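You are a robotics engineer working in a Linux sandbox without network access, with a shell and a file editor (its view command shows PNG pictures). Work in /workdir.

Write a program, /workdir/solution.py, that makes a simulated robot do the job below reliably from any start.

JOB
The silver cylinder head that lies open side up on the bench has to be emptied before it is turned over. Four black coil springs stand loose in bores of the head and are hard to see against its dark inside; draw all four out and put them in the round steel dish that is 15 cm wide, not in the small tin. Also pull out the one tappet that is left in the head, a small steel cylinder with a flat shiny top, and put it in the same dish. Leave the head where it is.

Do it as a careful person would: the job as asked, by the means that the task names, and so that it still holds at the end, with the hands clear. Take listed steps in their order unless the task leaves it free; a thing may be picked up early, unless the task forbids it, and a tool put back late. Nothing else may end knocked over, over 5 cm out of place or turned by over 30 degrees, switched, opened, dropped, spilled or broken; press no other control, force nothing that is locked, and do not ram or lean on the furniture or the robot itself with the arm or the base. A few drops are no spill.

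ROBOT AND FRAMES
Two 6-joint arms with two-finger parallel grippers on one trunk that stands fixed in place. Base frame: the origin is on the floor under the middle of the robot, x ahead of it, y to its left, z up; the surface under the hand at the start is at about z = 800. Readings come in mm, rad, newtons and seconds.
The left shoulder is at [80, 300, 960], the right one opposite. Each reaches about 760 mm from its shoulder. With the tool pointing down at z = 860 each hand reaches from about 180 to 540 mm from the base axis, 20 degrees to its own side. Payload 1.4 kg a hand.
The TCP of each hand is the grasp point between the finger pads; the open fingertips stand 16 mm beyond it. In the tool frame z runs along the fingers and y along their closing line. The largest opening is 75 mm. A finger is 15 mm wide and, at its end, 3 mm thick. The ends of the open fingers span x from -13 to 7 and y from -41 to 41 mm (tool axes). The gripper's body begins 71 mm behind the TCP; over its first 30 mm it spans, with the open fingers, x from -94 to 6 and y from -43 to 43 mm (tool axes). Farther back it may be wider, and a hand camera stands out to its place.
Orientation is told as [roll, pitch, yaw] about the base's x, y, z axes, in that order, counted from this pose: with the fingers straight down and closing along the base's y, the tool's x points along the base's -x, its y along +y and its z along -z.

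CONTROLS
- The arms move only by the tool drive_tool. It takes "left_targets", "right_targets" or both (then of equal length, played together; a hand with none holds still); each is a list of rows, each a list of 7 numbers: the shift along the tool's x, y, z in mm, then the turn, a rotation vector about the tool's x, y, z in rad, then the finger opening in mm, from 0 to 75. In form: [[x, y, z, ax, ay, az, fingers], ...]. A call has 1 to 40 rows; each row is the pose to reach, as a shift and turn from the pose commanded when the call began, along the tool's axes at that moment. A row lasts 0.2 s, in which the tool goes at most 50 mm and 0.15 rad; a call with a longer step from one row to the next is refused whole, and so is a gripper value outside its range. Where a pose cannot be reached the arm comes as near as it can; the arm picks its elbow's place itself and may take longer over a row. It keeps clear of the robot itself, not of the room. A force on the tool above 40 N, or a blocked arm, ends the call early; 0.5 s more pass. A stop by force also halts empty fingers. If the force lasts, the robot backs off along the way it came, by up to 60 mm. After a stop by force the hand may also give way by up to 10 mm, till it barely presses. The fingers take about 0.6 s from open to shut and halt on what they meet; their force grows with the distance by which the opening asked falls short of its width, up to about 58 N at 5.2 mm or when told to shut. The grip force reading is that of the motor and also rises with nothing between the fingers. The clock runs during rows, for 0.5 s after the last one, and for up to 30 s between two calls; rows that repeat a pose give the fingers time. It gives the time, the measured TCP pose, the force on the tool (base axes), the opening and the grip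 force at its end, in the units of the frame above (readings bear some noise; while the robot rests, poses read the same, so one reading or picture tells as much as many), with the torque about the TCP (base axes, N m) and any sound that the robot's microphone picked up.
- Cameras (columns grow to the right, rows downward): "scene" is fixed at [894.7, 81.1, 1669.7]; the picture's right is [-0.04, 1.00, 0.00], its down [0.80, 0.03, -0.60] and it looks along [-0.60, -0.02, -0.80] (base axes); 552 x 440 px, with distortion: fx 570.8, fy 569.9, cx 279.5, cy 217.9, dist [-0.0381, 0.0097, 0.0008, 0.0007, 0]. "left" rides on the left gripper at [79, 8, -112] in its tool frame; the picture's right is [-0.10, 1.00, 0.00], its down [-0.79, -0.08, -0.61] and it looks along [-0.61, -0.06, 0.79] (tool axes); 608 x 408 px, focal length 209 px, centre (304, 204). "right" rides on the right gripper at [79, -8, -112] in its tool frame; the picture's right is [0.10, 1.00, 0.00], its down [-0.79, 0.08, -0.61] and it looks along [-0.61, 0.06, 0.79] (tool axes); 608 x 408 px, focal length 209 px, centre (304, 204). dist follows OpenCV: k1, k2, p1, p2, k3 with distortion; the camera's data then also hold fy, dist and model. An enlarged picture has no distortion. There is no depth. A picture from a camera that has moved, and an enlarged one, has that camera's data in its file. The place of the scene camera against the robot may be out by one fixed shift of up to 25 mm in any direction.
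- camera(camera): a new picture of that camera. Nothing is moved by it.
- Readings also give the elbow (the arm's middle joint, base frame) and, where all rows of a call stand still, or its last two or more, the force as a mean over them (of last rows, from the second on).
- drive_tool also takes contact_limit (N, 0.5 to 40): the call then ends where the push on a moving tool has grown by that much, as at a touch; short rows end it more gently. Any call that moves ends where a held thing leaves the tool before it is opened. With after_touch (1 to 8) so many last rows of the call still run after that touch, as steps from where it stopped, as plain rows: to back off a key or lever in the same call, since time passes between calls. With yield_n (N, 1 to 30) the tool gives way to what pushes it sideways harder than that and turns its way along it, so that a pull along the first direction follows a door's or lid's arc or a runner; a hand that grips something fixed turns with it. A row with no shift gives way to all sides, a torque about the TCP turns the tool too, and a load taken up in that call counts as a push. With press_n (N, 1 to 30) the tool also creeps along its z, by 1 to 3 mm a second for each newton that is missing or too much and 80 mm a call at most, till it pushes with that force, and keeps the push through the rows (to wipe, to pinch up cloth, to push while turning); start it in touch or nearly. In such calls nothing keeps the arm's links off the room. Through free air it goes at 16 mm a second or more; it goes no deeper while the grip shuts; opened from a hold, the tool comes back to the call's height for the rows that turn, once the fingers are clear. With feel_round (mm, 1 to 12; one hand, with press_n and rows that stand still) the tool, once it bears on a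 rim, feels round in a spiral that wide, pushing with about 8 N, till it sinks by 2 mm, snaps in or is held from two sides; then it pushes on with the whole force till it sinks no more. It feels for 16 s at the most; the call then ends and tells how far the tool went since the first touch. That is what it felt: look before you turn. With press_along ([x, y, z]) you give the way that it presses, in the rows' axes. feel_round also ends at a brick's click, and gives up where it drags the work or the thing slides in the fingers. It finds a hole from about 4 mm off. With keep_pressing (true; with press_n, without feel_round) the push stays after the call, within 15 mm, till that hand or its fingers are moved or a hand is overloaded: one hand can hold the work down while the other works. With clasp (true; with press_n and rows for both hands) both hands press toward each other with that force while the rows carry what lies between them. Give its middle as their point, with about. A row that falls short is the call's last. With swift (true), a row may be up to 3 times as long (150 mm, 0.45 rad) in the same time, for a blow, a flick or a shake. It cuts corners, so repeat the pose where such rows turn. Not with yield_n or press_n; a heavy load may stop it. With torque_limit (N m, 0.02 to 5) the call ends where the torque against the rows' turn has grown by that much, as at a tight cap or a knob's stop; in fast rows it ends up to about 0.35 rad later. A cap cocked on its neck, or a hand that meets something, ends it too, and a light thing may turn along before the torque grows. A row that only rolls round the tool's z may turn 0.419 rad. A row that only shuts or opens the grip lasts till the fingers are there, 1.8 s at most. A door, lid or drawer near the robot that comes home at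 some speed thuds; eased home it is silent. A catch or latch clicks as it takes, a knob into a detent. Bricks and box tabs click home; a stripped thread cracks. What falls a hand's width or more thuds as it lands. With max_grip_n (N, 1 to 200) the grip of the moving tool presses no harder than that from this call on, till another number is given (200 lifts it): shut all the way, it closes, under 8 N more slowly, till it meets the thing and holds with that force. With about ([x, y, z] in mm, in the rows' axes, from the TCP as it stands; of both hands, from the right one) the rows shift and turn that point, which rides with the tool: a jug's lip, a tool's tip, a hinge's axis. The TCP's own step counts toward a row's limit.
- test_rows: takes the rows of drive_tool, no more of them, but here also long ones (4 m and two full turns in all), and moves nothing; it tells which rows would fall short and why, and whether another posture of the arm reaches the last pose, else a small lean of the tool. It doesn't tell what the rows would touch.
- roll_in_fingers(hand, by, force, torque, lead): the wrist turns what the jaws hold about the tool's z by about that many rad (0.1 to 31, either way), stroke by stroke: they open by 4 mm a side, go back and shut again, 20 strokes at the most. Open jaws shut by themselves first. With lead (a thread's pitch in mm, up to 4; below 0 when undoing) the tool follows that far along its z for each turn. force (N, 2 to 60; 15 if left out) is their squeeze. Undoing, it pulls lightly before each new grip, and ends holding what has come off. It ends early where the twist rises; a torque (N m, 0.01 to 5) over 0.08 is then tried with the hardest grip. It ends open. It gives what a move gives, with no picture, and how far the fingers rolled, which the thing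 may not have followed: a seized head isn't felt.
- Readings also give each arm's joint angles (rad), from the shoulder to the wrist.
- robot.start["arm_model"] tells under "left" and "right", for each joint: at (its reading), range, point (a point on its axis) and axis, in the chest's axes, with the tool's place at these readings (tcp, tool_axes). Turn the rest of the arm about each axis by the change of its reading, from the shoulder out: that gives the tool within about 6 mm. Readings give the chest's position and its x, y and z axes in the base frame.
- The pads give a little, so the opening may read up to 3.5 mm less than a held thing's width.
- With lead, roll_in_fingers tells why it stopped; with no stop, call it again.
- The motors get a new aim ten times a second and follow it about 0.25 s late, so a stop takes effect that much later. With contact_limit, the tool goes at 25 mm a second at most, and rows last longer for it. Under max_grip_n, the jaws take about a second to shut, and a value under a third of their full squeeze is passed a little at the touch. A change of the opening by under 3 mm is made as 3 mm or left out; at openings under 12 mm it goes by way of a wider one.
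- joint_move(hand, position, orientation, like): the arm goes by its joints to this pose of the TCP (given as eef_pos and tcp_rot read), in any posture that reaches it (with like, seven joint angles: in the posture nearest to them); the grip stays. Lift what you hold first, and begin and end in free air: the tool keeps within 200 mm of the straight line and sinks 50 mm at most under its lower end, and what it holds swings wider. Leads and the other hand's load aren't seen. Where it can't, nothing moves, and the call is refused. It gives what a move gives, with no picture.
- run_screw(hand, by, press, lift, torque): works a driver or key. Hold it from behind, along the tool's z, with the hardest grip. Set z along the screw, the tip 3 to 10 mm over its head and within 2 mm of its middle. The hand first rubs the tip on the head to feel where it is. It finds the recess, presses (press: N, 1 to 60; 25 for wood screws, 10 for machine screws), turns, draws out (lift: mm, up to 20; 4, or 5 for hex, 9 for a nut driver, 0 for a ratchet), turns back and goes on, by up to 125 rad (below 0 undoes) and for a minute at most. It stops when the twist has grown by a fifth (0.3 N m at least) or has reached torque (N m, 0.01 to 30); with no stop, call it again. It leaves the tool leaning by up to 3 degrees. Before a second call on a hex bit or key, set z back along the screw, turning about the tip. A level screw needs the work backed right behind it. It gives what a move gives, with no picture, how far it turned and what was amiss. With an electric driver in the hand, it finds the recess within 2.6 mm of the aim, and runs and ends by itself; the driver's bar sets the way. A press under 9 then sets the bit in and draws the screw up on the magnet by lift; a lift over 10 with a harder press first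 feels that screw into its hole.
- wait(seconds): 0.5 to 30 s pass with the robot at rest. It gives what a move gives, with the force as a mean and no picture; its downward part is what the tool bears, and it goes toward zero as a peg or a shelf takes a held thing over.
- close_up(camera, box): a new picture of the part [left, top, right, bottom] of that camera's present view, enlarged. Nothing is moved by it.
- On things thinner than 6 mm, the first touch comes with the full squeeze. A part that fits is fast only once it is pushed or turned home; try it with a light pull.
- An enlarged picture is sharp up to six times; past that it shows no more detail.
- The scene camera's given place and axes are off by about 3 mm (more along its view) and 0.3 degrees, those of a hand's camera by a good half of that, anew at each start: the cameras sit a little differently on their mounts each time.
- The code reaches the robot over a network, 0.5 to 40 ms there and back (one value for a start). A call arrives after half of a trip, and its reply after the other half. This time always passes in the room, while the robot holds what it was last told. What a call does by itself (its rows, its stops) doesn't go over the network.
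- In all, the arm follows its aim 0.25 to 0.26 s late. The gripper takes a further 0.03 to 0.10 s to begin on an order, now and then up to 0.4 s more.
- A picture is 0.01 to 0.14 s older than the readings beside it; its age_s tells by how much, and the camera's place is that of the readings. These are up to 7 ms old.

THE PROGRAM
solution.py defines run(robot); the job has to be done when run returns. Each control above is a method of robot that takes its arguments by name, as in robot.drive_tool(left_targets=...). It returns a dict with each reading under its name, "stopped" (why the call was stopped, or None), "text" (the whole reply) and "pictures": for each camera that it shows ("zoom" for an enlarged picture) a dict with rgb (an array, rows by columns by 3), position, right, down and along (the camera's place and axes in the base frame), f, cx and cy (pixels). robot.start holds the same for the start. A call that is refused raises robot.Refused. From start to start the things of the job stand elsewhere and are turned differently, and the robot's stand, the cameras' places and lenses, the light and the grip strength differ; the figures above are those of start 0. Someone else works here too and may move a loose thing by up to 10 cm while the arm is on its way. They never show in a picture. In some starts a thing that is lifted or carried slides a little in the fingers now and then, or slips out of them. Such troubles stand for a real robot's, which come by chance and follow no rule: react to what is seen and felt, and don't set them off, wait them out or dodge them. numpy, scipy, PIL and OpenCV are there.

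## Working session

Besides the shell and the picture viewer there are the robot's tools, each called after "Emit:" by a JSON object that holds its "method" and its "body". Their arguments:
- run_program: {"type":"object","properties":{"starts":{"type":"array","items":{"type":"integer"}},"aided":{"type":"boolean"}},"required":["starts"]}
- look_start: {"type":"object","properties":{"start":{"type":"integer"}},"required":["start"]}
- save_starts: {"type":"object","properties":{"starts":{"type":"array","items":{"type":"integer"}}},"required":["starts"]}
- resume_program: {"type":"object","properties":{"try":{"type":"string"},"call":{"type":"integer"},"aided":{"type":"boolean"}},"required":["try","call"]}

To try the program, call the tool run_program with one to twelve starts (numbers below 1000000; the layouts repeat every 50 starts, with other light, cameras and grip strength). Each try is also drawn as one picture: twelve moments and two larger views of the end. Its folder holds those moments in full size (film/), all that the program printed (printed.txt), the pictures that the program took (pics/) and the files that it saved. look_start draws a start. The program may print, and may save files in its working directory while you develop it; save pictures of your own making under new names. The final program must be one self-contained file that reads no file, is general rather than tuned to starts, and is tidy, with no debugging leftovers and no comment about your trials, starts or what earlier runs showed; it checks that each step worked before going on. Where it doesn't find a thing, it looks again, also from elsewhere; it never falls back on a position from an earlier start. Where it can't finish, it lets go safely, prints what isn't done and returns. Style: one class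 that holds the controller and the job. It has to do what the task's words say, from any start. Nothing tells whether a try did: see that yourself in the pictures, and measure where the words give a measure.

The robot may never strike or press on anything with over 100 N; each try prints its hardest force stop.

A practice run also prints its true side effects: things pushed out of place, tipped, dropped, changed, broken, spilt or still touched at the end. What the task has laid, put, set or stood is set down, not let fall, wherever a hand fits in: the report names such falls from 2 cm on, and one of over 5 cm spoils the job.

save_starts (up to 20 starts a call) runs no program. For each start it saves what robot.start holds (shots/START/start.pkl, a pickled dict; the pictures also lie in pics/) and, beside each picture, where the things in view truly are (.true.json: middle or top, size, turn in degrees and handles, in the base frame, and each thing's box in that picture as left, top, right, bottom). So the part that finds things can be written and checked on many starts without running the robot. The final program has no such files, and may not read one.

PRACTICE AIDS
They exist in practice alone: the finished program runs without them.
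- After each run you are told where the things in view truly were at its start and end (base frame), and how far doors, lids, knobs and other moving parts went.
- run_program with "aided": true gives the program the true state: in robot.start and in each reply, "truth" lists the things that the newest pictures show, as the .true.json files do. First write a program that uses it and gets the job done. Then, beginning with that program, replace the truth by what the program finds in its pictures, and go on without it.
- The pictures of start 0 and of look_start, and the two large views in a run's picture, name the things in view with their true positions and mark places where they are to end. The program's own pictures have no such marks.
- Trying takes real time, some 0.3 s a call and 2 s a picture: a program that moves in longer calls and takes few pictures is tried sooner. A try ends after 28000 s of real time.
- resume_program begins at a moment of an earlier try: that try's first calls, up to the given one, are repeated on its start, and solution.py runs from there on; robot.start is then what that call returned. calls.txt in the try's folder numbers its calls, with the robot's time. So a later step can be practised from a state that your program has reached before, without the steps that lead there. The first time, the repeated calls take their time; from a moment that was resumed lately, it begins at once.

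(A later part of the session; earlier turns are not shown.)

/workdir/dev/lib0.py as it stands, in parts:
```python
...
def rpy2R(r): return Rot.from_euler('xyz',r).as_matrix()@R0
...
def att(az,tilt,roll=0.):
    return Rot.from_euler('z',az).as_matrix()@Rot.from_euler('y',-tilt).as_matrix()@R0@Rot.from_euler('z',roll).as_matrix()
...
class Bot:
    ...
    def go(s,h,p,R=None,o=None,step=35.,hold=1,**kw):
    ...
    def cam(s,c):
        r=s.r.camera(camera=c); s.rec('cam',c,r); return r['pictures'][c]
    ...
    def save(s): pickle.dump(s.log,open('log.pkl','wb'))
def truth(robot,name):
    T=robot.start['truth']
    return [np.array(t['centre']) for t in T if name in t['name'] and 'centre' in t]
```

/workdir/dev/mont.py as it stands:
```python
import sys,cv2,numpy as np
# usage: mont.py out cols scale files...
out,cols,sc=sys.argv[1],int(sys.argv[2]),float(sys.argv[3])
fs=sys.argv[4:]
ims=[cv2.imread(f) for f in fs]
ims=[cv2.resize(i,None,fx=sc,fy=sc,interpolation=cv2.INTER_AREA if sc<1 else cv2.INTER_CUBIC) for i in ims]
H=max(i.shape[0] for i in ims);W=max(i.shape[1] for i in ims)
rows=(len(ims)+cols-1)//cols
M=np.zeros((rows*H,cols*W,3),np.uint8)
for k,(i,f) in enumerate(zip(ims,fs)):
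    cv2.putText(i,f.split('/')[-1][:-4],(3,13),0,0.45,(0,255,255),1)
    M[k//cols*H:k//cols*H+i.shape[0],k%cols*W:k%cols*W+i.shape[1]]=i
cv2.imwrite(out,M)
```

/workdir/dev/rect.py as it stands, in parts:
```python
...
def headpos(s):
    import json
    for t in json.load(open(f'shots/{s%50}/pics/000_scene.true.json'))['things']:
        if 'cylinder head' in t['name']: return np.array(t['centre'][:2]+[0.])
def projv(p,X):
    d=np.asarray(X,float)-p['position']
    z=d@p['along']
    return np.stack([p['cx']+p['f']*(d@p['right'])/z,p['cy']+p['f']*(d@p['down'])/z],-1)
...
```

View /workdir/dev/v.png

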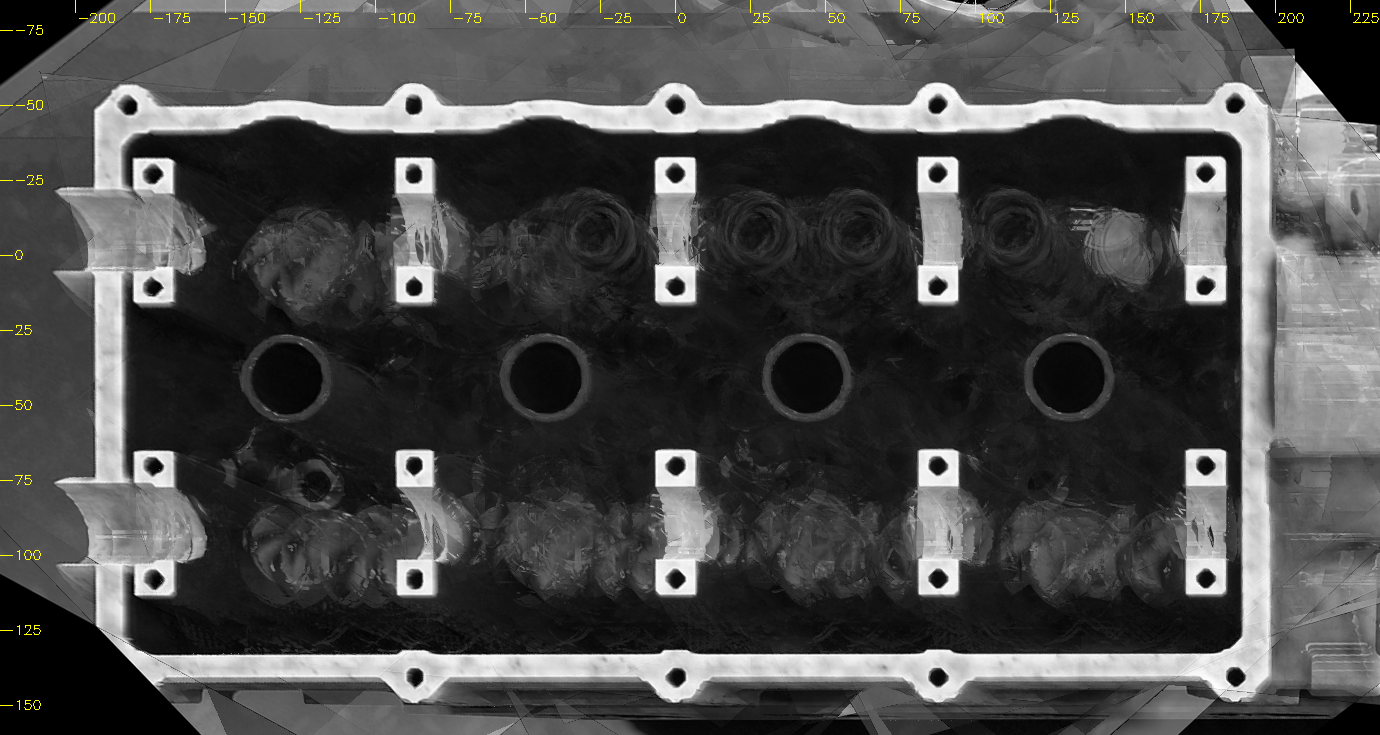

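```bash
cd /workdir; cat > dev/chk.py <<'E'
import pickle,sys,numpy as np,cv2,json
sys.path.insert(0,'dev'); from lib0 import *; from rect import *
from scipy.optimize import least_squares
np.set_printoptions(precision=1,suppress=True,linewidth=160)
a=np.linspace(0,2*np.pi,48,endpoint=False); U=np.c_[np.cos(a),np.sin(a),0*a]
def pj(p,X):
    d=X-p['position']; z=d@p['along']; x=d@p['right']/z; y=d@p['down']/z
    k1,k2,p1,p2,k3=p['dist']; r=x*x+y*y; s=1+k1*r+k2*r*r
    return np.c_[p['cx']+p['f']*(x*s+2*p1*x*y+p2*(r+2*x*x)),p['cy']+p['fy']*(y*s+p1*(r+2*y*y)+2*p2*x*y)]
for s in range(0,30):
    p=pickle.load(open(f'shots/{s}/start.pkl','rb'))['pictures']['scene']
    T=[t for t in json.load(open(f'shots/{s}/pics/000_scene.true.json'))['things'] if 'box' in t and ('valve' in t['name'] or 'tappet' in t['name'])]
    D=[]
    for t in T:
        c=np.array(t['centre']); b=np.array(t['box'])
        D.append(pj(p,c[None])[0]-(b[:2]+b[2:])/2)
    d=np.mean(D,0)*((c-p['position'])@p['along'])/p['f']
    print(s,d,'->',d[0]*p['right']+d[1]*p['down'])
E
python3 dev/chk.py
```

```text
0 [24.3  2.5] -> [ 1.1 24.4 -1.5]
1 [-8.7 12. ] -> [11.4 -4.5 -8.3]
2 [ 4.9 16.6] -> [ 10.9   4.3 -12.8]
3 [ 3.1 17.5] -> [ -6.3 -11.8 -11.7]
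4 [-7.1 13.4] -> [  8.9  -5.1 -11.3]
5 [-3.9 27. ] -> [ 10.6 -16.  -19.3]
6 [-9.6  8.6] -> [10.1 -3.8 -7.1]
7 [15.9 17.3] -> [  8.8  18.6 -11.3]
8 [ 7.1 22.4] -> [ 15.7   5.9 -16.5]
9 [22.7 10. ] -> [10.2 21.8 -6. ]
10 [ 0.1 18.8] -> [  7.  -13.7 -10.8]
11 [-4.2  4.3] -> [-0.7 -5.3 -2.8]
12 [10.   4.1] -> [ 4.2 -9.6 -2.7]
13 [-6.5  8.6] -> [ 4.7  7.7 -5.9]
14 [-2.3 15.3] -> [  7.6  -4.  -12.9]
15 [-11.6  18.1] -> [  4.6 -14.5 -15.2]
16 [17.  10.6] -> [-17.7   5.9  -7.2]
17 [-6.7 19.8] -> [  0.1 -15.5 -14. ]
18 [13.6 13.4] -> [  3.5  15.2 -11. ]
19 [10.2  2.5] -> [ 0.1 10.3 -2.1]
20 [-10.1   7.3] -> [10.7 -3.7 -5.1]
21 [-3.8 27.1] -> [ 14.7   6.3 -22.2]
22 [12.  23.2] -> [ 21.4  -2.5 -14.9]
23 [-7.1 20.2] -> [ -1.3 -15.2 -15. ]
24 [-4.  28.5] -> [ 17.8   1.6 -22.6]
25 [-8.6  6.6] -> [ 6.4  7.1 -5. ]
26 [16.5  4.5] -> [-7.7 15.  -3. ]
27 [ 9.7 23.1] -> [  8.1  14.4 -18.9]
28 [-1.5 19.2] -> [  8.5 -12.  -12.6]
29 [13.1 21.9] -> [  7.2  16.5 -18.2]
```

```bash
cd /workdir; cat > dev/meas.py <<'E'
import pickle,sys,numpy as np,cv2,warnings
warnings.simplefilter('ignore')
sys.path.insert(0,'dev'); from lib0 import *; from rect import *
np.set_printoptions(precision=2,suppress=True,linewidth=200)
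P,V=pickle.load(open('dev/ba.pkl','rb'))
O=np.array([-8.35,0.15,0]); SC=1.003
def prof(X):
    X=np.asarray(X,float)/SC+O[:2]; X=np.c_[X,948.5+0.002*X[:,1]]
    out=[]
    for v in V:
        u=projv(v,X).astype(np.float32)
        if u.min()<2 or (u.max(0)>np.array(v['rgb'].shape[1::-1])-2).any(): continue
        g=cv2.remap(v['rgb'].astype(np.float32).mean(2),u[None,:,0]-.5,u[None,:,1]-.5,cv2.INTER_LINEAR)[0]
        out.append(g)
    return np.median(out,0) if out else None
def cross(a,b):
    a=np.array(a,float);b=np.array(b,float); t=np.linspace(0,1,int(np.linalg.norm(b-a)*20)); X=a+(b-a)*t[:,None]
    g=prof(X)
    if g is None: return None
    s=g>130; i=np.nonzero(s[1:]!=s[:-1])[0]; ax=np.argmax(abs(b-a))
    return X[i,ax]
print('holes',((P[:20,:2]-O[:2])*SC).reshape(4,5,2).mean(1)[:,0],np.median(((P[:20,:2]-O[:2])*SC).reshape(4,5,2),0)[:,1])
for y in(-175.1,-87.5,0,87.5,177.1):
    print('along x',y,cross((-55,y),(30,y)),cross((68,y),(160,y)))
    print('   along y',cross((-19,y-10),(-19,y+10)),cross((18.8,y-10),(18.8,y+10)),cross((78.6,y-10),(78.6,y+10)))
for y in np.arange(-5,95,4.375): print(round(y,1),cross((-55,y),(-28,y)),cross((135,y),(160,y)))
for x in(-30,-25,30,48,70,135): print('ends',x,cross((x,180),(x,205)),cross((x,-200),(x,-175)))
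for x,y in[(-42,-182.5),(-42,187),(149,187)]: print('corner',cross((x-6,y),(x+6,y)),cross((x,y-6),(x,y+6)))
E
python3 dev/meas.py
```

```text
holes [-18.91  18.9   78.67 116.63] [-175.15  -87.54   -0.01   87.57  177.13]
along x -175.1 [-46.29 -33.29 -24.28 -22.13 -15.68 -11.02  -9.47  -9.12  -6.02   1.83   3.08   4.43   5.89   7.14  10.59  11.79  12.49  15.89  21.95  24.55] None
   along y [-181.84 -178.18 -171.92 -168.01] [-181.79 -178.08 -171.82 -168.06] [-181.54 -178.03 -171.67 -167.96]
along x -87.5 [-49.45 -45.09 -38.89 -32.54 -24.53 -22.03 -15.83  15.69  21.85  24.55] [ 73.45  75.7   81.96  86.01  88.01  89.51 109.82 113.27 119.83 122.08 140.19 146.29 152.6  157.9 ]
   along y [-93.99 -90.33 -85.12 -80.76] [-94.04 -90.28 -84.92 -80.91] [-93.64 -90.23 -84.92 -80.36]
along x 0 [-49.45 -45.14 -38.84 -32.54 -24.53 -22.13 -15.88  15.74  21.8   24.6 ] [ 73.5   75.65  82.06  86.91  88.16  90.76  96.37  96.92 109.72 113.27 119.88 122.03 140.29 146.29 152.75 157.8 ]
   along y [-6.99 -3.33  2.93  6.69] [-6.99 -3.13  2.93  6.69] [-6.94 -3.23  3.13  6.84]
along x 87.5 [-49.45 -44.99 -38.94 -32.59 -24.53 -22.08 -15.88  15.59  21.75  24.5 ] [ 73.2   75.65  81.91 113.22 119.68 121.98 140.19 146.29 152.6  157.85]
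   along y [80.81 84.52 90.68 94.44] [80.91 84.52 90.83 94.44] [80.96 84.57 90.88 94.59]
along x 177.1 [-42.14 -33.29 -24.58 -22.03 -15.93  15.74  21.7   24.55] [ 73.5   75.55  82.11  85.61  86.21  87.11  90.26  93.76  96.47  96.87 109.82 113.12 119.83 121.83 141.59 150.64]
   along y [170.36 173.92 180.23 183.89] [170.41 174.02 180.28 183.94] [170.46 173.97 180.48 183.89]
-5.0 [-47.89 -32.71] [141.31 156.24]
-0.6 [-49.44 -45.13 -38.87 -32.56] [140.31 146.37 152.28 157.85]
3.8 [-48.44 -32.66] [140.36 157.49]
8.1 [-43.33 -33.36] [141.61 153.69 153.99 155.19]
12.5 [-41.93 -33.31] [141.66 150.68]
16.9 [-41.83 -33.11] [141.71 150.63]
21.2 [-41.88 -33.11] [141.66 150.83]
25.6 [-41.98 -33.91] [141.66 150.88]
30.0 [-42.38 -35.26] [141.66 150.83]
34.4 [-43.38 -36.62] [141.66 150.88]
38.8 [-43.53 -37.92] [141.61 150.93]
43.1 [-46.94 -46.43 -43.88 -38.22] [141.66 150.78]
47.5 [-47.09 -46.33 -43.73 -37.87] [141.61 150.83]
51.9 [-46.94 -46.48 -43.43 -36.92] [141.66 150.88]
56.2 [-42.48 -35.41] [141.61 153.79 158.65]
60.6 [-42.03 -34.06] [141.61 153.64 159.6 ]
65.0 [-41.93 -33.31] [141.51 150.23]
69.4 [-41.98 -33.26] [141.61 150.38]
73.8 [-44.28 -42.33 -42.28 -33.26] [141.66 150.23]
78.1 [-43.28 -33.31] [141.61 151.38]
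82.5 [-47.79 -32.71] [141.21 156.34]
86.9 [-49.44 -44.88 -38.92 -32.61] [140.16 146.37 152.38 157.8 ]
91.2 [-48.64 -32.61] [140.26 157.49]
ends -30 [187.52 199.24 199.69 199.79 200.79 202.95 203.3 ] [-194.94 -183.47]
ends -25 [189.12 199.59 200.09 201.39 202.39 202.65 203.05 203.6  203.8 ] [-194.84 -185.42]
ends 30 [189.17 196.68 203.45] [-194.89 -184.87]
ends 48 [189.27 196.48 200.04] [-194.84 -184.72]
ends 70 [189.27 199.79 204.9 ] [-194.74 -184.87]
ends 135 [189.32 199.09] None
corner [-44.84 -38.81] [-186.44 -180.47]
corner [-45.44 -38.96] [183.86 190.24]
corner [146.11 152.79] [184.01 190.59]
```

```bash
cd /workdir; cat >> dev/lib0.py <<'E'
class Arm:
    def __init__(s,start,h):
        m=start['arm_model'][h]; k=[0,1,3,4,5,6]; s.k=k
        s.at=np.array(m['at'])[k]; s.rng=np.array(m['range'])[k]; c=np.array(start['chest position'])
        s.pt=np.array(m['point'])[k]+c; s.ax=np.array(m['axis'])[k]; s.ax/=np.linalg.norm(s.ax,axis=1)[:,None]
        s.tcp=np.array(m['tcp'])+c; s.R=Rot.from_matrix(np.array(m['tool_axes']).T).as_matrix()
    def fk(s,q):
        R=np.eye(3);t=np.zeros(3);A=[];P=[]
        for a,p,d in zip(s.ax,s.pt,q-s.at):
            A.append(R@a);P.append(R@p+t)
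            Q=cv2.Rodrigues(a*d)[0]; t=t+R@(p-Q@p); R=R@Q
        p=R@s.tcp+t; A=np.array(A)
        return p,R@s.R,np.vstack([np.cross(A,p-np.array(P)).T,A.T])
    def ik(s,p,R,q=None):
        q=s.at.copy() if q is None else q.copy()
        W=np.array([1,1,1,200,200,200.])
        for _ in range(60):
            a,B,J=s.fk(q); e=np.r_[p-a,Rot.from_matrix(R@B.T).as_rotvec()]*W
            if np.linalg.norm(e)<0.1: return q
            J=J*W[:,None]; d=np.linalg.solve(J.T@J+25*np.eye(6),J.T@e); q=q+d*min(1,0.4/np.abs(d).max())
            q[2]=max(q[2],0.3)
        return None
    def margin(s,p,R):
        q=s.ik(np.array(p,float),R)
        if q is None: return -1
        return min((q-s.rng[:,0]).min(),(s.rng[:,1]-q).min(),q[2]-0.55)
    def radial(s,p): return np.arctan2(p[1]-s.pt[0][1],p[0]-s.pt[0][0])
    def tilt(s,pts,az,lo=0.3):
        for t in np.arange(lo,1.5,0.04):
            if all(s.margin(p,att(az,t))>0.08 for p in pts): return t
E
python3 - <<'E'
import sys,pickle; sys.path.insert(0,'dev'); from lib0 import *
np.set_printoptions(precision=2,suppress=True,linewidth=200)
st=pickle.load(open('shots/0/start.pkl','rb'))
A=Arm(st,'right');B=Arm(st,'left')
print(A.fk(np.array([0.426, 0.318, 1.407, 0.855, 1.571, 0.023]))[0],'vs 464.3 -114.9 1005.6')
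for hx in(483,533,583):
  for hy in(-120,-170,-220,-270):
    o=[]
    for dy,z,da in[(-26,938,0),(113,938,0),(149,921,0),(149,921,.4),(149,921,.8)]:
        p=np.array([hx,hy+dy,z]); az=A.radial(p)+da
        t=A.tilt([p,p+[0,0,40]],az,0.1); o.append((round(np.degrees(az)),None if t is None else round(np.degrees(t))))
    print(hx,hy,o)
for p in[(427,333),(497,301),(597,214),(652,179),(702,303),(741,183),(800,183)]:
    p=np.array([*p,830.]); print(p,np.degrees(B.tilt([p,p+[0,0,60]],B.radial(p),0) or 0))
E
```

```text
[ 464.53 -115.48 1005.91] vs 464.3 -114.9 1005.6
483 -120 [(20, 13), (35, 24), (38, 29), (61, 29), (84, 36)]
483 -170 [(14, 10), (30, 19), (33, 22), (56, 22), (79, 26)]
483 -220 [(7, 8), (25, 15), (28, 15), (51, 15), (74, 17)]
483 -270 [(1, 8), (19, 10), (23, 10), (46, 10), (69, 13)]
533 -120 [(18, 22), (32, 33), (35, 36), (58, 38), (81, 47)]
533 -170 [(12, 19), (27, 29), (31, 31), (53, 31), (76, 38)]
533 -220 [(7, 17), (22, 24), (26, 26), (49, 26), (72, 31)]
533 -270 [(0, 15), (17, 19), (21, 22), (44, 22), (67, 26)]
583 -120 [(16, 31), (29, 42), (32, 45), (55, 47), (78, 58)]
583 -170 [(11, 29), (25, 38), (28, 40), (51, 42), (74, 52)]
583 -220 [(6, 26), (20, 33), (24, 36), (47, 38), (69, 45)]
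583 -270 [(0, 26), (15, 31), (19, 31), (42, 33), (65, 40)]
[427. 333. 830.] 0.0
[497. 301. 830.] 0.0
[597. 214. 830.] 22.918311805232932
[652. 179. 830.] 36.66929888837269
[702. 303. 830.] 43.54479242994257
[741. 183. 830.] 57.29577951308232
[800. 183. 830.] 77.92226013779197
```

```bash
cd /workdir; cat dev/lib0.py > solution.py; cat >> solution.py <<'E'
def run(robot):
    b=Bot(robot)
    tp=truth(robot,'tappet')[0]
    H=tp+[0.5,-148.7,23]
    A={h:Arm(robot.start,h) for h in('left','right')}
    def look(h,p,R,o=34):
        if A[h].margin(p,R)<0.03: print('skip',h,p); return
        b.go(h,p,R,o); b.cam(h)
    b.go('right',b.cmd['right'][0]+[-20,0,120],att(0,0.2)); b.go('left',b.cmd['left'][0]+[-20,0,120],att(0,0.2))
    p=H+[-40,0,120]; az=A['right'].radial(p); t=A['right'].tilt([p],az)
    look('right',p,att(az,t),75)
    for dy,z,da in[(-26,8,0),(61,8,0),(113,8,0),(149,-9,0.4)]:
        g=H+[0,dy,z]; az=A['right'].radial(g)+da
        t=A['right'].tilt([g,g+[0,0,45]],az,0.4)
        R=att(az,t)
        look('right',[g[0],g[1],1000]-R[:,2]*[15,15,0],R)
        look('right',[g[0],g[1],975],R)
    g=H+[-10,50,70]; az=A['right'].radial(g)
    for da,t,r in[(0,0.8,0),(0.5,0.7,0),(-0.5,0.7,0),(0,0.7,0.5),(0,0.7,-0.5),(0,0.8,0)]:
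        look('right',g,att(az+da,t,r))
    look('right',[380,-120,1050],att(0.5,0.6))
    look('right',[400,-300,1050],att(0.,0.5))
    for p,az,t in[([430,100,1050],-0.6,0.6),([430,30,1050],-0.7,1.0),([430,30,1050],-0.7,1.3),([480,130,1030],-0.9,0.8),([430,100,1050],-0.6,0.6)]:
        look('left',p,att(az,t),50)
    b.save()
E
```

```text
(no output)
```

Emit:
{"method": "run_program", "body": {"starts": [3,6,9,11,14], "aided": true}}

```text
start 3: the program ran to its end; ended at 37 s after 44 calls; force stops 0; side effects: none; picture: runs/006_start3/film.png
truly, at the start (base frame, mm): valve spring middle [533.0, -196.0, 916.0], turned -90.0 degrees; spring dish top [497.0, 199.0, 814.0], turned -34.0 degrees; valve spring middle [533.0, -142.0, 916.0], turned -90.0 degrees; valve spring middle [533.0, -108.0, 916.0], turned -90.0 degrees; valve spring middle [533.0, -56.0, 916.0], turned -90.0 degrees; number one tappet middle [532.0, -21.0, 907.0], turned -90.0 degrees; spring dish middle [497.0, 199.0, 821.0], turned -34.0 degrees; twin-cam cylinder head middle [538.0, -170.0, 880.0], turned -90.0 degrees
truly, at the end (base frame, mm): valve spring middle [533.0, -196.0, 916.0], turned -90.0 degrees; spring dish top [497.0, 199.0, 814.0], turned -34.0 degrees; valve spring middle [533.0, -142.0, 916.0], turned -90.0 degrees; valve spring middle [533.0, -108.0, 916.0], turned -90.0 degrees; valve spring middle [533.0, -56.0, 916.0], turned -90.0 degrees; number one tappet middle [532.0, -21.0, 907.0], turned -90.0 degrees; spring dish middle [497.0, 199.0, 821.0], turned -34.0 degrees; twin-cam cylinder head middle [538.0, -170.0, 880.0], turned -90.0 degrees
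truly, parts that move: flywheel turns from 0 (shut) to 360 (open) degrees: -0 at the start, -0 to -0 on the way, -0 at the end
skip right [ 527.75966081  -27.10428834 1000.        ]

start 6: the program ran to its end; ended at 40 s after 46 calls; force stops 0; side effects: none; picture: runs/006_start6/film.png
truly, at the start (base frame, mm): valve spring middle [583.0, -146.0, 916.0], turned -90.0 degrees; spring dish top [702.0, 303.0, 814.0], turned -22.0 degrees; valve spring middle [583.0, -92.0, 916.0], turned -90.0 degrees; valve spring middle [583.0, -58.0, 916.0], turned -90.0 degrees; valve spring middle [583.0, -6.0, 916.0], turned -90.0 degrees; number one tappet middle [582.0, 29.0, 907.0], turned -90.0 degrees; twin-cam cylinder head middle [588.0, -120.0, 880.0], turned -90.0 degrees; spring dish middle [702.0, 303.0, 821.0], turned -22.0 degrees
truly, at the end (base frame, mm): valve spring middle [583.0, -146.0, 916.0], turned -90.0 degrees; spring dish top [702.0, 303.0, 814.0], turned -22.0 degrees; valve spring middle [583.0, -92.0, 916.0], turned -90.0 degrees; valve spring middle [583.0, -58.0, 916.0], turned -90.0 degrees; valve spring middle [583.0, -6.0, 916.0], turned -90.0 degrees; number one tappet middle [582.0, 29.0, 907.0], turned -90.0 degrees; twin-cam cylinder head middle [588.0, -120.0, 880.0], turned -90.0 degrees; spring dish middle [702.0, 303.0, 821.0], turned -22.0 degrees
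truly, parts that move: flywheel turns from 0 (shut) to 360 (open) degrees: -0 at the start, -0 to -0 on the way, -0 at the end

start 9: the program ran to its end; ended at 37 s after 44 calls; force stops 0; side effects: none; picture: runs/006_start9/film.png
truly, at the start (base frame, mm): valve spring middle [533.0, -296.0, 916.0], turned -90.0 degrees; spring dish top [652.0, 179.0, 814.0], turned -64.0 degrees; valve spring middle [533.0, -242.0, 916.0], turned -90.0 degrees; valve spring middle [533.0, -208.0, 916.0], turned -90.0 degrees; valve spring middle [533.0, -156.0, 916.0], turned -90.0 degrees; number one tappet middle [532.0, -121.0, 907.0], turned -90.0 degrees; twin-cam cylinder head middle [538.0, -270.0, 880.0], turned -90.0 degrees; spring dish middle [652.0, 179.0, 821.0], turned -64.0 degrees; cotton rag middle [801.0, 457.0, 817.0], its own corners [[872.0, 560.0, 801.0], [893.0, 417.0, 801.0], [813.0, 492.0, 847.0], [665.0, 562.0, 801.0]], 23% lying open
truly, at the end (base frame, mm): valve spring middle [533.0, -296.0, 916.0], turned -90.0 degrees; spring dish top [652.0, 179.0, 814.0], turned -64.0 degrees; valve spring middle [533.0, -242.0, 916.0], turned -90.0 degrees; valve spring middle [533.0, -208.0, 916.0], turned -90.0 degrees; valve spring middle [533.0, -156.0, 916.0], turned -90.0 degrees; number one tappet middle [532.0, -121.0, 907.0], turned -90.0 degrees; twin-cam cylinder head middle [538.0, -270.0, 880.0], turned -90.0 degrees; spring dish middle [652.0, 179.0, 821.0], turned -64.0 degrees
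truly, parts that move: flywheel turns from 0 (shut) to 360 (open) degrees: -0 at the start, -0 to -0 on the way, -0 at the end
skip right [ 528.27610539 -124.73475025 1000.        ]

start 11: the program ran to its end; ended at 38 s after 46 calls; force stops 0; side effects: none; picture: runs/006_start11/film.png
truly, at the start (base frame, mm): valve spring middle [483.0, -246.0, 916.0], turned -90.0 degrees; spring dish top [485.0, 157.0, 814.0], turned 13.0 degrees; valve spring middle [483.0, -192.0, 916.0], turned -90.0 degrees; valve spring middle [483.0, -158.0, 916.0], turned -90.0 degrees; valve spring middle [483.0, -106.0, 916.0], turned -90.0 degrees; number one tappet middle [482.0, -71.0, 907.0], turned -90.0 degrees; spring dish middle [485.0, 157.0, 821.0], turned 13.0 degrees; twin-cam cylinder head middle [488.0, -220.0, 880.0], turned -90.0 degrees; cotton rag middle [751.0, 507.0, 817.0], its own corners [[822.0, 610.0, 801.0], [843.0, 467.0, 801.0], [763.0, 542.0, 847.0], [615.0, 612.0, 801.0]], 23% lying open
truly, at the end (base frame, mm): valve spring middle [483.0, -246.0, 916.0], turned -90.0 degrees; spring dish top [485.0, 157.0, 814.0], turned 13.0 degrees; valve spring middle [483.0, -192.0, 916.0], turned -90.0 degrees; valve spring middle [483.0, -158.0, 916.0], turned -90.0 degrees; valve spring middle [483.0, -106.0, 916.0], turned -90.0 degrees; number one tappet middle [482.0, -71.0, 907.0], turned -90.0 degrees; spring dish middle [485.0, 157.0, 821.0], turned 13.0 degrees; twin-cam cylinder head middle [488.0, -220.0, 880.0], turned -90.0 degrees
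truly, parts that move: flywheel turns from 0 (shut) to 360 (open) degrees: -0 at the start, -0 to -0 on the way, -0 at the end

start 14: the program ran to its end; ended at 36 s after 42 calls; force stops 0; side effects: none; picture: runs/006_start14/film.png
truly, at the start (base frame, mm): valve spring middle [583.0, -246.0, 916.0], turned -90.0 degrees; spring dish top [613.0, 190.0, 814.0], turned 119.0 degrees; valve spring middle [583.0, -192.0, 916.0], turned -90.0 degrees; valve spring middle [583.0, -158.0, 916.0], turned -90.0 degrees; valve spring middle [583.0, -106.0, 916.0], turned -90.0 degrees; number one tappet middle [582.0, -71.0, 907.0], turned -90.0 degrees; twin-cam cylinder head middle [588.0, -220.0, 880.0], turned -90.0 degrees; spring dish middle [613.0, 190.0, 821.0], turned 119.0 degrees
truly, at the end (base frame, mm): valve spring middle [583.0, -246.0, 916.0], turned -90.0 degrees; spring dish top [613.0, 190.0, 814.0], turned 119.0 degrees; valve spring middle [583.0, -192.0, 916.0], turned -90.0 degrees; valve spring middle [583.0, -158.0, 916.0], turned -90.0 degrees; valve spring middle [583.0, -106.0, 916.0], turned -90.0 degrees; number one tappet middle [582.0, -71.0, 907.0], turned -90.0 degrees; spring dish middle [613.0, 190.0, 821.0], turned 119.0 degrees; twin-cam cylinder head middle [588.0, -220.0, 880.0], turned -90.0 degrees
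truly, parts that move: flywheel turns from 0 (shut) to 360 (open) degrees: -0 at the start, -0 to -0 on the way, -0 at the end
skip right [ 576.34596904  -77.2094118  1000.        ]
skip right [np.float64(582.5), np.float64(-70.69999999999999), 975]
```

```bash
cd /workdir; cat > dev/track.py <<'E'
import numpy as np, cv2
from scipy.spatial.transform import Rotation as Rot
SADDLES=(-175.1,-87.55,0.,87.55,177.1)
ROWS=(0.,97.6)
def head_edges():
    P=[];N=[]
    def line(a,b,n,step):
        a,b=np.array(a,float),np.array(b,float); k=max(1,int(np.linalg.norm(b-a)/step))
        for t in (np.arange(k)+.5)/k: P.append(a+(b-a)*t); N.append(n)
    def hole(x,y):
        for a in np.arange(8)*np.pi/4:
            u=np.array([np.cos(a),np.sin(a)]); P.append([x,y]+3.1*u); N.append(-u)
    for y in SADDLES:
        for r in ROWS:
            for s in(-1,1):
                hole(r+s*18.85,y)
                line((r+s*24.5,y-6),(r+s*24.5,y+6),(s,0),3)
                for t in(-1,1): line((r+s*14,y+t*6.8),(r+s*24,y+t*6.8),(0,t),3)
    for y in(-87.55,0,87.55,187.1):
        hole(-42,y);hole(149.4,y)
    for y in SADDLES[:4]:
        k=[(6,-33.2),(21,-33.2),(38,-37.8),(49.5,-37.8),(66,-33.2),(81.5,-33.2)]
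        for (y0,x0),(y1,x1) in zip(k,k[1:]):
            n=np.array([y1-y0,x0-x1]); line((x0,y+y0),(x1,y+y1),n/np.linalg.norm(n),6)
        line((141.65,y+6),(141.65,y+81),(-1,0),7)
    line((-25,189.2),(135,189.2),(0,-1),7); line((20,-184.9),(78,-184.9),(0,1),7)
    z=np.zeros((len(P),1))
    return np.c_[P,z],np.c_[np.array(N,float),z]
def head_patches():
    ys=np.arange(-180,190,9.); xs=np.arange(-30,141,9.)
    rim=[(x,y) for x in(-38.5,146) for y in ys]+[(x,y) for y in(-190,194) for x in xs]
    posts=[(r+x,y+d) for y in SADDLES for r in ROWS for x in(-22,-15,15,22) for d in(-4,4)]
    dark=[(x,y+d) for y in SADDLES[:4] for d in np.arange(18,72,10.5) for x in(-25,-12,22,35,48,61,74,122,132)]+[(x,y) for y in SADDLES for x in(36,48,60)]
    return [np.c_[np.array(a,float),np.zeros(len(a))] for a in(rim,posts,dark)]
EP,EN=head_edges(); RIM,POSTS,DARK=head_patches()
def finger(side,o):
    k=np.array([[6.5,0,16],[-4.5,0,16],[6.5,3,16],[-4.5,3,16],[6.5,0,-60],[6.5,25,-55],[-70,25,-55],[-70,0,-60]],float)
    k[:,1]=side*(k[:,1]+o/2); return k
class View:
    def __init__(s,p):
        s.rgb=p['rgb']; s.pos=np.array(p['position'],float)
        s.R=Rot.from_matrix(np.array([p['right'],p['down'],p['along']]).T).as_matrix()
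        s.f=p['f']; s.c=np.array([p['cx'],p['cy']])-.5
        s.g=s.rgb.astype(np.float32).mean(2); s.h,s.w=s.g.shape
        s.free=np.ones(s.g.shape,np.uint8); s.free[:2]=0;s.free[-2:]=0;s.free[:,:2]=0;s.free[:,-2:]=0
    def px(s,C): return C[...,:2]/np.maximum(C[...,2:],1.)*s.f+s.c
    def proj(s,X): return s.px((X-s.pos)@s.R)
    def hide_hand(s,p,R,o):
        body=np.array([[x,y,z] for x in(-94,8) for y in(-62,62) for z in(-56,-80)],float)
        for k in(finger(1,o),finger(-1,o),body):
            h=cv2.convexHull(np.clip(s.proj(p+k@R.T),-5000,5000).astype(np.int32))
            cv2.fillConvexPoly(s.free,h,0); cv2.polylines(s.free,[h],True,0,int(s.f*0.05))
    def at(s,img,u,interp=cv2.INTER_LINEAR,border=0):
        sh=u.shape[:-1]; u=np.ascontiguousarray(u.reshape(-1,sh[-1],2),np.float32)
        return cv2.remap(img,u,None,interp,borderValue=border).reshape(sh)
def whiteness(v):
    m=v.rgb.min(2).astype(np.float32)
    return np.clip((m-45)/(0.7*np.percentile(m,98)-45),0,1).astype(np.float32)
def coarse(v,R,t,sig_r,sig_t,rng,n=6000,keep=12):
    """R,t: head->camera.  sig_t: (3,) in head axes"""
    W=whiteness(v); W[v.free==0]=0.3
    pts=np.vstack([RIM,POSTS,DARK]); C=pts@R.T+t; u=v.px(C)
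    ok=(C[:,2]>30)&(u>-40).all(1)&(u<[v.w+40,v.h+40]).all(1)
    w=np.r_[np.ones(len(RIM)),1.2*np.ones(len(POSTS)),-np.ones(len(DARK))][ok]; pts=pts[ok].astype(np.float32)
    if (w>0).sum()<20 or (w<0).sum()<20: return []
    w[w>0]/=w[w>0].sum(); w[w<0]/=-w[w<0].sum()
    sig=np.r_[[sig_r]*3,sig_t]
    X=rng.normal(size=(n,6))*sig
    def poses(X):
        D=Rot.from_rotvec(X[:,:3]).as_matrix(); return D@R,np.einsum('nij,nj->ni',D,t+X[:,3:]@R.T)
    for blur,spread,top in((4,.35,150),(2.5,.2,100),(1.5,.1,60),(1,.05,40),(1,0,keep)):
        B=cv2.GaussianBlur(W,(0,0),blur*v.f/209)
        Rs,ts=poses(X)
        u=v.px(pts@Rs.transpose(0,2,1).astype(np.float32)+ts[:,None].astype(np.float32))
        sc=v.at(B,u,border=.3)@w-0.002*((X/sig)**2).sum(1)
        o=np.argsort(-sc)[:top]; X=X[o]
        if spread: X=np.vstack([X,np.repeat(X,3000//top,0)+rng.normal(size=(3000//top*top,6))*sig*spread])
    return list(zip(*poses(X)))
def refine(v,R,t,reach=(7,5,3.5,2.5,2,2,2)):
    k=v.f/209
    g=cv2.GaussianBlur(v.g,(0,0),0.5)
    for rr in reach:
        C=EP@R.T+t; u=v.px(C)
        tg=v.px((EP+np.cross([0,0,1.],EN)*.5)@R.T+t)-u; dn=v.px((EP+EN*.5)@R.T+t)-u
        n=np.c_[tg[:,1],-tg[:,0]]; n/=np.linalg.norm(n,axis=1)[:,None]+1e-9; n*=np.sign((n*dn).sum(1))[:,None]
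        ok=(C[:,2]>30)&(v.at(v.free,u[None],cv2.INTER_NEAREST)[0]>0)
        if ok.sum()<30: return R,t,0,None
        C,u,n,dn=C[ok],u[ok],n[ok],dn[ok]
        st=np.arange(-rr*k-1,rr*k+1.01,0.25)
        pr=v.at(g,u[:,None]+n[:,None]*st[None,:,None])
        d=(pr[:,:-8]-pr[:,8:]); sc=st[4:-4]
        i=np.argmax(d*(1-0.4*(sc/(rr*k))**2),1); a=np.arange(len(i))
        for _ in range(2):
            i=np.clip(i,1,len(sc)-2); i=i+(d[a,i+1]>d[a,i]).astype(int)-(d[a,i-1]>d[a,i]).astype(int)
        i=np.clip(i,1,len(sc)-2)
        l,m,r=d[a,i-1],d[a,i],d[a,i+1]
        e=sc[i]+0.25*np.clip((l-r)/np.minimum(2*(l-2*m+r),-1e-3),-1,1)
        q=np.clip((m-15)/50,0,1)*np.clip((n*dn).sum(1)*2*3.5/1.5,0.2,1)
        dC=np.c_[n*v.f/C[:,2:],-(n*C[:,:2]).sum(1)*v.f/C[:,2]**2]
        J=np.c_[np.cross(C,dC),dC]; x=np.zeros(6)
        for _ in range(5):
            res=e-J@x; w=q/(1+(res/(0.25*rr*k))**2)**2
            A=J.T@(J*w[:,None]); x=np.linalg.solve(A+np.diag([100,100,100,.01,.01,.01]),J.T@(w*e))
        D=cv2.Rodrigues(x[:3])[0]; R,t=D@R,D@t+x[3:]
    return R,t,w.sum(),dict(u=u,n=n,e=e,w=w,A=A,frac=w.sum()/len(w),ok=ok)
def locate(v,R,t,sig_r,sig_t,seed=0):
    rng=np.random.default_rng(seed)
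    c=[refine(v,R,t)]+[refine(v,*k) for k in coarse(v,R,t,sig_r,np.array(sig_t,float),rng)]
    best=max(c,key=lambda k:k[2])
    return refine(v,best[0],best[1],(2.5,2,2,1.5,1.5))
def draw(v,R,t,info=None,sc=2):
    im=cv2.resize(v.rgb[:,:,::-1].copy(),None,fx=sc,fy=sc,interpolation=cv2.INTER_CUBIC)
    C=EP@R.T+t; u=(v.px(C)+.5)*sc
    w=np.zeros(len(u))-1
    if info: w[info['ok']]=info['w']
    for a,b,c in zip(u,w,C):
        if c[2]>30 and b>=0: cv2.circle(im,(int(a[0]),int(a[1])),1,(0,255,0) if b>.3 else (0,0,255),-1)
    return im
E
cat > dev/t1.py <<'E'
import pickle,sys,time
sys.path.insert(0,'dev'); from lib0 import *; from rect import headpos; from track import *
np.set_printoptions(precision=1,suppress=True,linewidth=200)
ims=[];data=[]
for s in map(int,sys.argv[1:]):
    L=pickle.load(open(f'runs/006_start{s}/log.pkl','rb')); H=headpos(s)+[-5.3,0.3,930]
    for k,e in enumerate(L):
        if e['tag']!='cam': continue
        h=e['h']; st=e['state']; v=View(e['pics'][h]); p=np.array(st[h+'_eef_pos']); Rt=rpy2R(st[h+'_tcp_rot'])
        v.hide_hand(p,Rt,st[h+'_opening']); t0=time.time()
        R,t,sc,info=locate(v,v.R.T,v.R.T@(H-v.pos),0.05,(9,9,9))
        D=R.T@v.R.T; cpos=H-R.T@t; tcp=cpos+D@(p-v.pos)
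        print(s,k,h[0],'%4.0f %.2f'%(sc,info['frac']),'dTCP',tcp-p,'drot(tool)',np.degrees(Rt.T@Rot.from_matrix(D).as_rotvec()),'q',np.degrees(st[h+'_joint angles'])[[0,1,3,4,5,6]].round(),'lag',p-e['cmd'][h][0])
        data.append(dict(s=s,h=h,q=np.array(st[h+'_joint angles'])[[0,1,3,4,5,6]],p=p,R=Rt,tp=tcp,tR=D@Rt,sc=sc,frac=info['frac'],A=info['A'],cam=(v.pos,v.R)))
        ims.append(draw(v,R,t,info,1.5)[:420])
pickle.dump(data,open('dev/err.pkl','wb'))
for i,im in enumerate(ims): cv2.imwrite(f'dev/o{i:02d}.png',im)
E
time python3 dev/t1.py 3 6
```

```text
3 3 r  178 0.37 dTCP [ 1.1 -0.3 -1.5] drot(tool) [0.4 0.4 1.5] q [17. 37. 38. 82. 90.  0.] lag [-0.3 -1.6  3.7]
3 5 r  167 0.34 dTCP [ 0.8  2.3 -1.1] drot(tool) [0.2 0.4 1.2] q [13. 37. 49. 70. 90.  0.] lag [-0.9  0.4  7. ]
3 7 r  164 0.34 dTCP [ 1.1  2.1 -1.2] drot(tool) [0.3 0.5 1.2] q [13. 38. 54. 64. 90.  0.] lag [-0.5  0.9  6.3]
3 9 r  128 0.34 dTCP [ 1.7 -0.3 -2. ] drot(tool) [0.6 0.8 1.5] q [22. 44. 39. 71. 90.  0.] lag [ 0.6 -0.2  4.6]
3 11 r  110 0.32 dTCP [ 0.9 -0.3 -2.3] drot(tool) [0.6 0.  1.4] q [22. 44. 45. 65. 90.  0.] lag [ 0.7 -0.6  3.5]
3 13 r  109 0.32 dTCP [ 1.1 -0.3 -3.1] drot(tool) [0.5 0.6 1.4] q [27. 44. 43. 65. 90.  0.] lag [-2.5 -1.8 -5.8]
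3 15 r   98 0.31 dTCP [ 1.6 -0.6 -2.6] drot(tool) [0.4 0.5 1.4] q [27. 44. 47. 59. 90.  0.] lag [-0.5 -0.2  3.7]
3 17 r   65 0.31 dTCP [ 0.3 -2.  -1.9] drot(tool) [0.5 1.2 1.6] q [ 28.  50.  36.  64.  77. -21.] lag [ 1.3 -2.   5.1]
3 19 r  115 0.29 dTCP [ 0.1  2.2 -2. ] drot(tool) [0.2 0.7 1.1] q [22. 19. 88. 28. 90. -0.] lag [-1.4  2.3 -3.8]
3 21 r   94 0.30 dTCP [-1.5  1.8 -2. ] drot(tool) [0.3 0.6 1.4] q [ 17.  26.  73.  45.  69. -27.] lag [-0.9  0.6  3.7]
3 23 r  144 0.28 dTCP [ 2.5 -0.9 -1.6] drot(tool) [0.4 0.  1.1] q [ 26.  26.  74.  45. 111.  26.] lag [-0.9 -1.1  2. ]
3 25 r  132 0.28 dTCP [ 1.4  1.  -1.7] drot(tool) [0.5 0.3 1.2] q [19. 23. 81. 37. 89. 27.] lag [ 0.2  0.8 -4.6]
3 27 r  104 0.31 dTCP [-0.1  0.2 -2.6] drot(tool) [0.1 0.8 1.5] q [ 24.  23.  80.  37.  92. -26.] lag [ 0.7 -1.1 -2.7]
3 29 r  109 0.27 dTCP [ 0.3  1.8 -2.4] drot(tool) [0.3 0.5 1.2] q [21. 19. 88. 28. 90. -0.] lag [ 0.   0.8 -5. ]
3 31 r  139 0.28 dTCP [ 0.3 -0.1 -2.5] drot(tool) [0.6 0.2 1.3] q [29.  0. 92. 53. 90.  0.] lag [ 2.7 -0.3 -1.3]
3 33 r  116 0.26 dTCP [-0.6  2.8 -1.1] drot(tool) [ 0.3 -0.2  1.5] q [ 0. -1. 91. 61. 90. -0.] lag [-0.3  0.1  0. ]
3 35 l   67 0.18 dTCP [-5.6 11.9 -1.6] drot(tool) [0.3 2.2 0.3] q [27. 12. 79. 55. 87. -5.] lag [-2.3  2.  -0.4]
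3 37 l   71 0.13 dTCP [ -2.3  10.9 -10.7] drot(tool) [0.  2.1 0.8] q [ 35.   2. 103.  18.  86.  -3.] lag [ 1.8  2.  -3.9]
3 39 l   54 0.10 dTCP [ -2.7   9.  -13.6] drot(tool) [0.4 2.1 1.1] q [ 34.  -5. 124. -13.  85.  -2.] lag [ 0.8 -1.1 -3.3]
3 41 l   52 0.12 dTCP [-1.8  8.8 -6.6] drot(tool) [ 1.3  1.  -0.1] q [ 16.  12.  87.  40.  65. -27.] lag [-1.3 -0.4  1.5]
3 43 l   61 0.17 dTCP [-5.  11.2 -3.5] drot(tool) [0.3 2.  0.3] q [27. 12. 79. 54. 86. -6.] lag [ 0.6  0.4 -2.4]
6 3 r  147 0.30 dTCP [-0.1  2.5  1.6] drot(tool) [ 1.8 -0.9 -1.1] q [20. 37. 42. 65. 90.  0.] lag [-1.2 -2.   5. ]
6 5 r  149 0.32 dTCP [-0.4  5.   1.5] drot(tool) [ 1.7 -0.9 -1.3] q [17. 45. 39. 63. 90.  0.] lag [-1.   1.4  5.7]
6 7 r  127 0.28 dTCP [-0.5  4.9  1.6] drot(tool) [ 1.6 -0.8 -1.3] q [17. 45. 45. 58. 90.  0.] lag [-1.4  1.   8.5]
6 9 r  105 0.29 dTCP [-0.2  2.7  1. ] drot(tool) [ 2.1 -0.7 -1.1] q [25. 45. 43. 54. 90.  0.] lag [-2.2 -2.8  2. ]
6 11 r  111 0.32 dTCP [-0.3  2.6  1. ] drot(tool) [ 2.  -1.  -1.1] q [25. 45. 46. 49. 90.  0.] lag [-0.1 -2.1 11.1]
6 13 r   98 0.31 dTCP [-0.2  2.6  0.5] drot(tool) [ 1.6 -0.8 -1.2] q [29. 46. 44. 47. 90.  0.] lag [-1.3  0.3  1.5]
6 15 r   68 0.23 dTCP [-0.3  2.5  1. ] drot(tool) [ 1.7 -0.7 -1.1] q [29. 48. 44. 43. 90.  0.] lag [-0.5  1.2  9.8]
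6 17 r   76 0.37 dTCP [-1.2  3.9 -0. ] drot(tool) [ 1.7  0.2 -1.6] q [ 28.  51.  36.  48.  70. -19.] lag [-1.6  0.5  6. ]
6 19 r   73 0.33 dTCP [ 0.7  1.9 -0.4] drot(tool) [ 1.8  0.2 -1.4] q [ 28.  53.  36.  44.  70. -19.] lag [ 0.5 -0.6  9. ]
6 21 r  107 0.27 dTCP [-1.8  5.3  0.5] drot(tool) [ 1.7 -0.9 -1.4] q [24. 35. 64. 35. 89. -0.] lag [ 0.3  2.6 -6.4]
6 23 r  102 0.33 dTCP [-0.6  4.4 -0.1] drot(tool) [ 2.5  0.2 -1.6] q [ 20.  47.  37.  59.  70. -26.] lag [-1.5  0.6  5.7]
6 25 r  123 0.24 dTCP [-0.5  3.4  1.9] drot(tool) [ 1.2 -1.8 -0.9] q [ 28.  47.  39.  58. 110.  26.] lag [-0.3 -1.9  4.6]
6 27 r  126 0.27 dTCP [-1.   5.3  0.1] drot(tool) [ 1.4 -1.5 -1.4] q [22. 40. 53. 47. 89. 27.] lag [-0.6  0.2 -5.2]
6 29 r  102 0.31 dTCP [-0.1  2.2  1.1] drot(tool) [ 1.8  0.3 -1.2] q [ 27.  40.  53.  47.  91. -26.] lag [ 0.3 -1.2 -3.9]
6 31 r  101 0.26 dTCP [-1.7  4.9  0.6] drot(tool) [ 1.8 -0.7 -1.4] q [24. 35. 64. 36. 90. -0.] lag [-0.5  0.9 -6.6]
6 33 r   90 0.21 dTCP [-0.6  1.3 -1. ] drot(tool) [ 2.  -1.6 -1.4] q [30.  0. 92. 52. 90.  1.] lag [3.  1.9 0.3]
6 35 r   94 0.20 dTCP [-3.   2.8  1. ] drot(tool) [ 1.7 -1.8 -1.1] q [ 1. -1. 92. 60. 91.  1.] lag [-0.8  2.   0. ]
6 37 l   74 0.20 dTCP [-4.3 -0.4  2.7] drot(tool) [ 0.2 -1.2  1.5] q [27. 11. 80. 55. 86. -6.] lag [-3.4  3.4 -1.3]
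6 39 l   93 0.18 dTCP [-3.7 -1.1  2. ] drot(tool) [ 0.1 -1.   2.1] q [ 35.   2. 103.  18.  86.  -3.] lag [ 1.5  0.9 -3. ]
6 41 l   74 0.15 dTCP [-4.1 -2.1  1.7] drot(tool) [ 0.5 -1.1  2.3] q [ 34.  -5. 124. -13.  85.  -2.] lag [ 1.3 -1.2 -3.1]
6 43 l   67 0.14 dTCP [-2.5  1.1  3.7] drot(tool) [ 0.6 -1.5  2.2] q [ 15.  12.  88.  40.  65. -27.] lag [-0.9  1.6  0.9]
6 45 l   78 0.20 dTCP [-4.   0.6  3.3] drot(tool) [ 0.6 -1.2  1.6] q [27. 12. 79. 54. 86. -6.] lag [ 1.2  1.  -0.9]
real	0m20.307s
user	0m32.223s
sys	0m1.322s
```

```bash
cd /workdir; python3 dev/mont.py dev/v.png 2 1 dev/o00.png dev/o06.png dev/o29.png dev/o17.png
```

```text
(no output)
```

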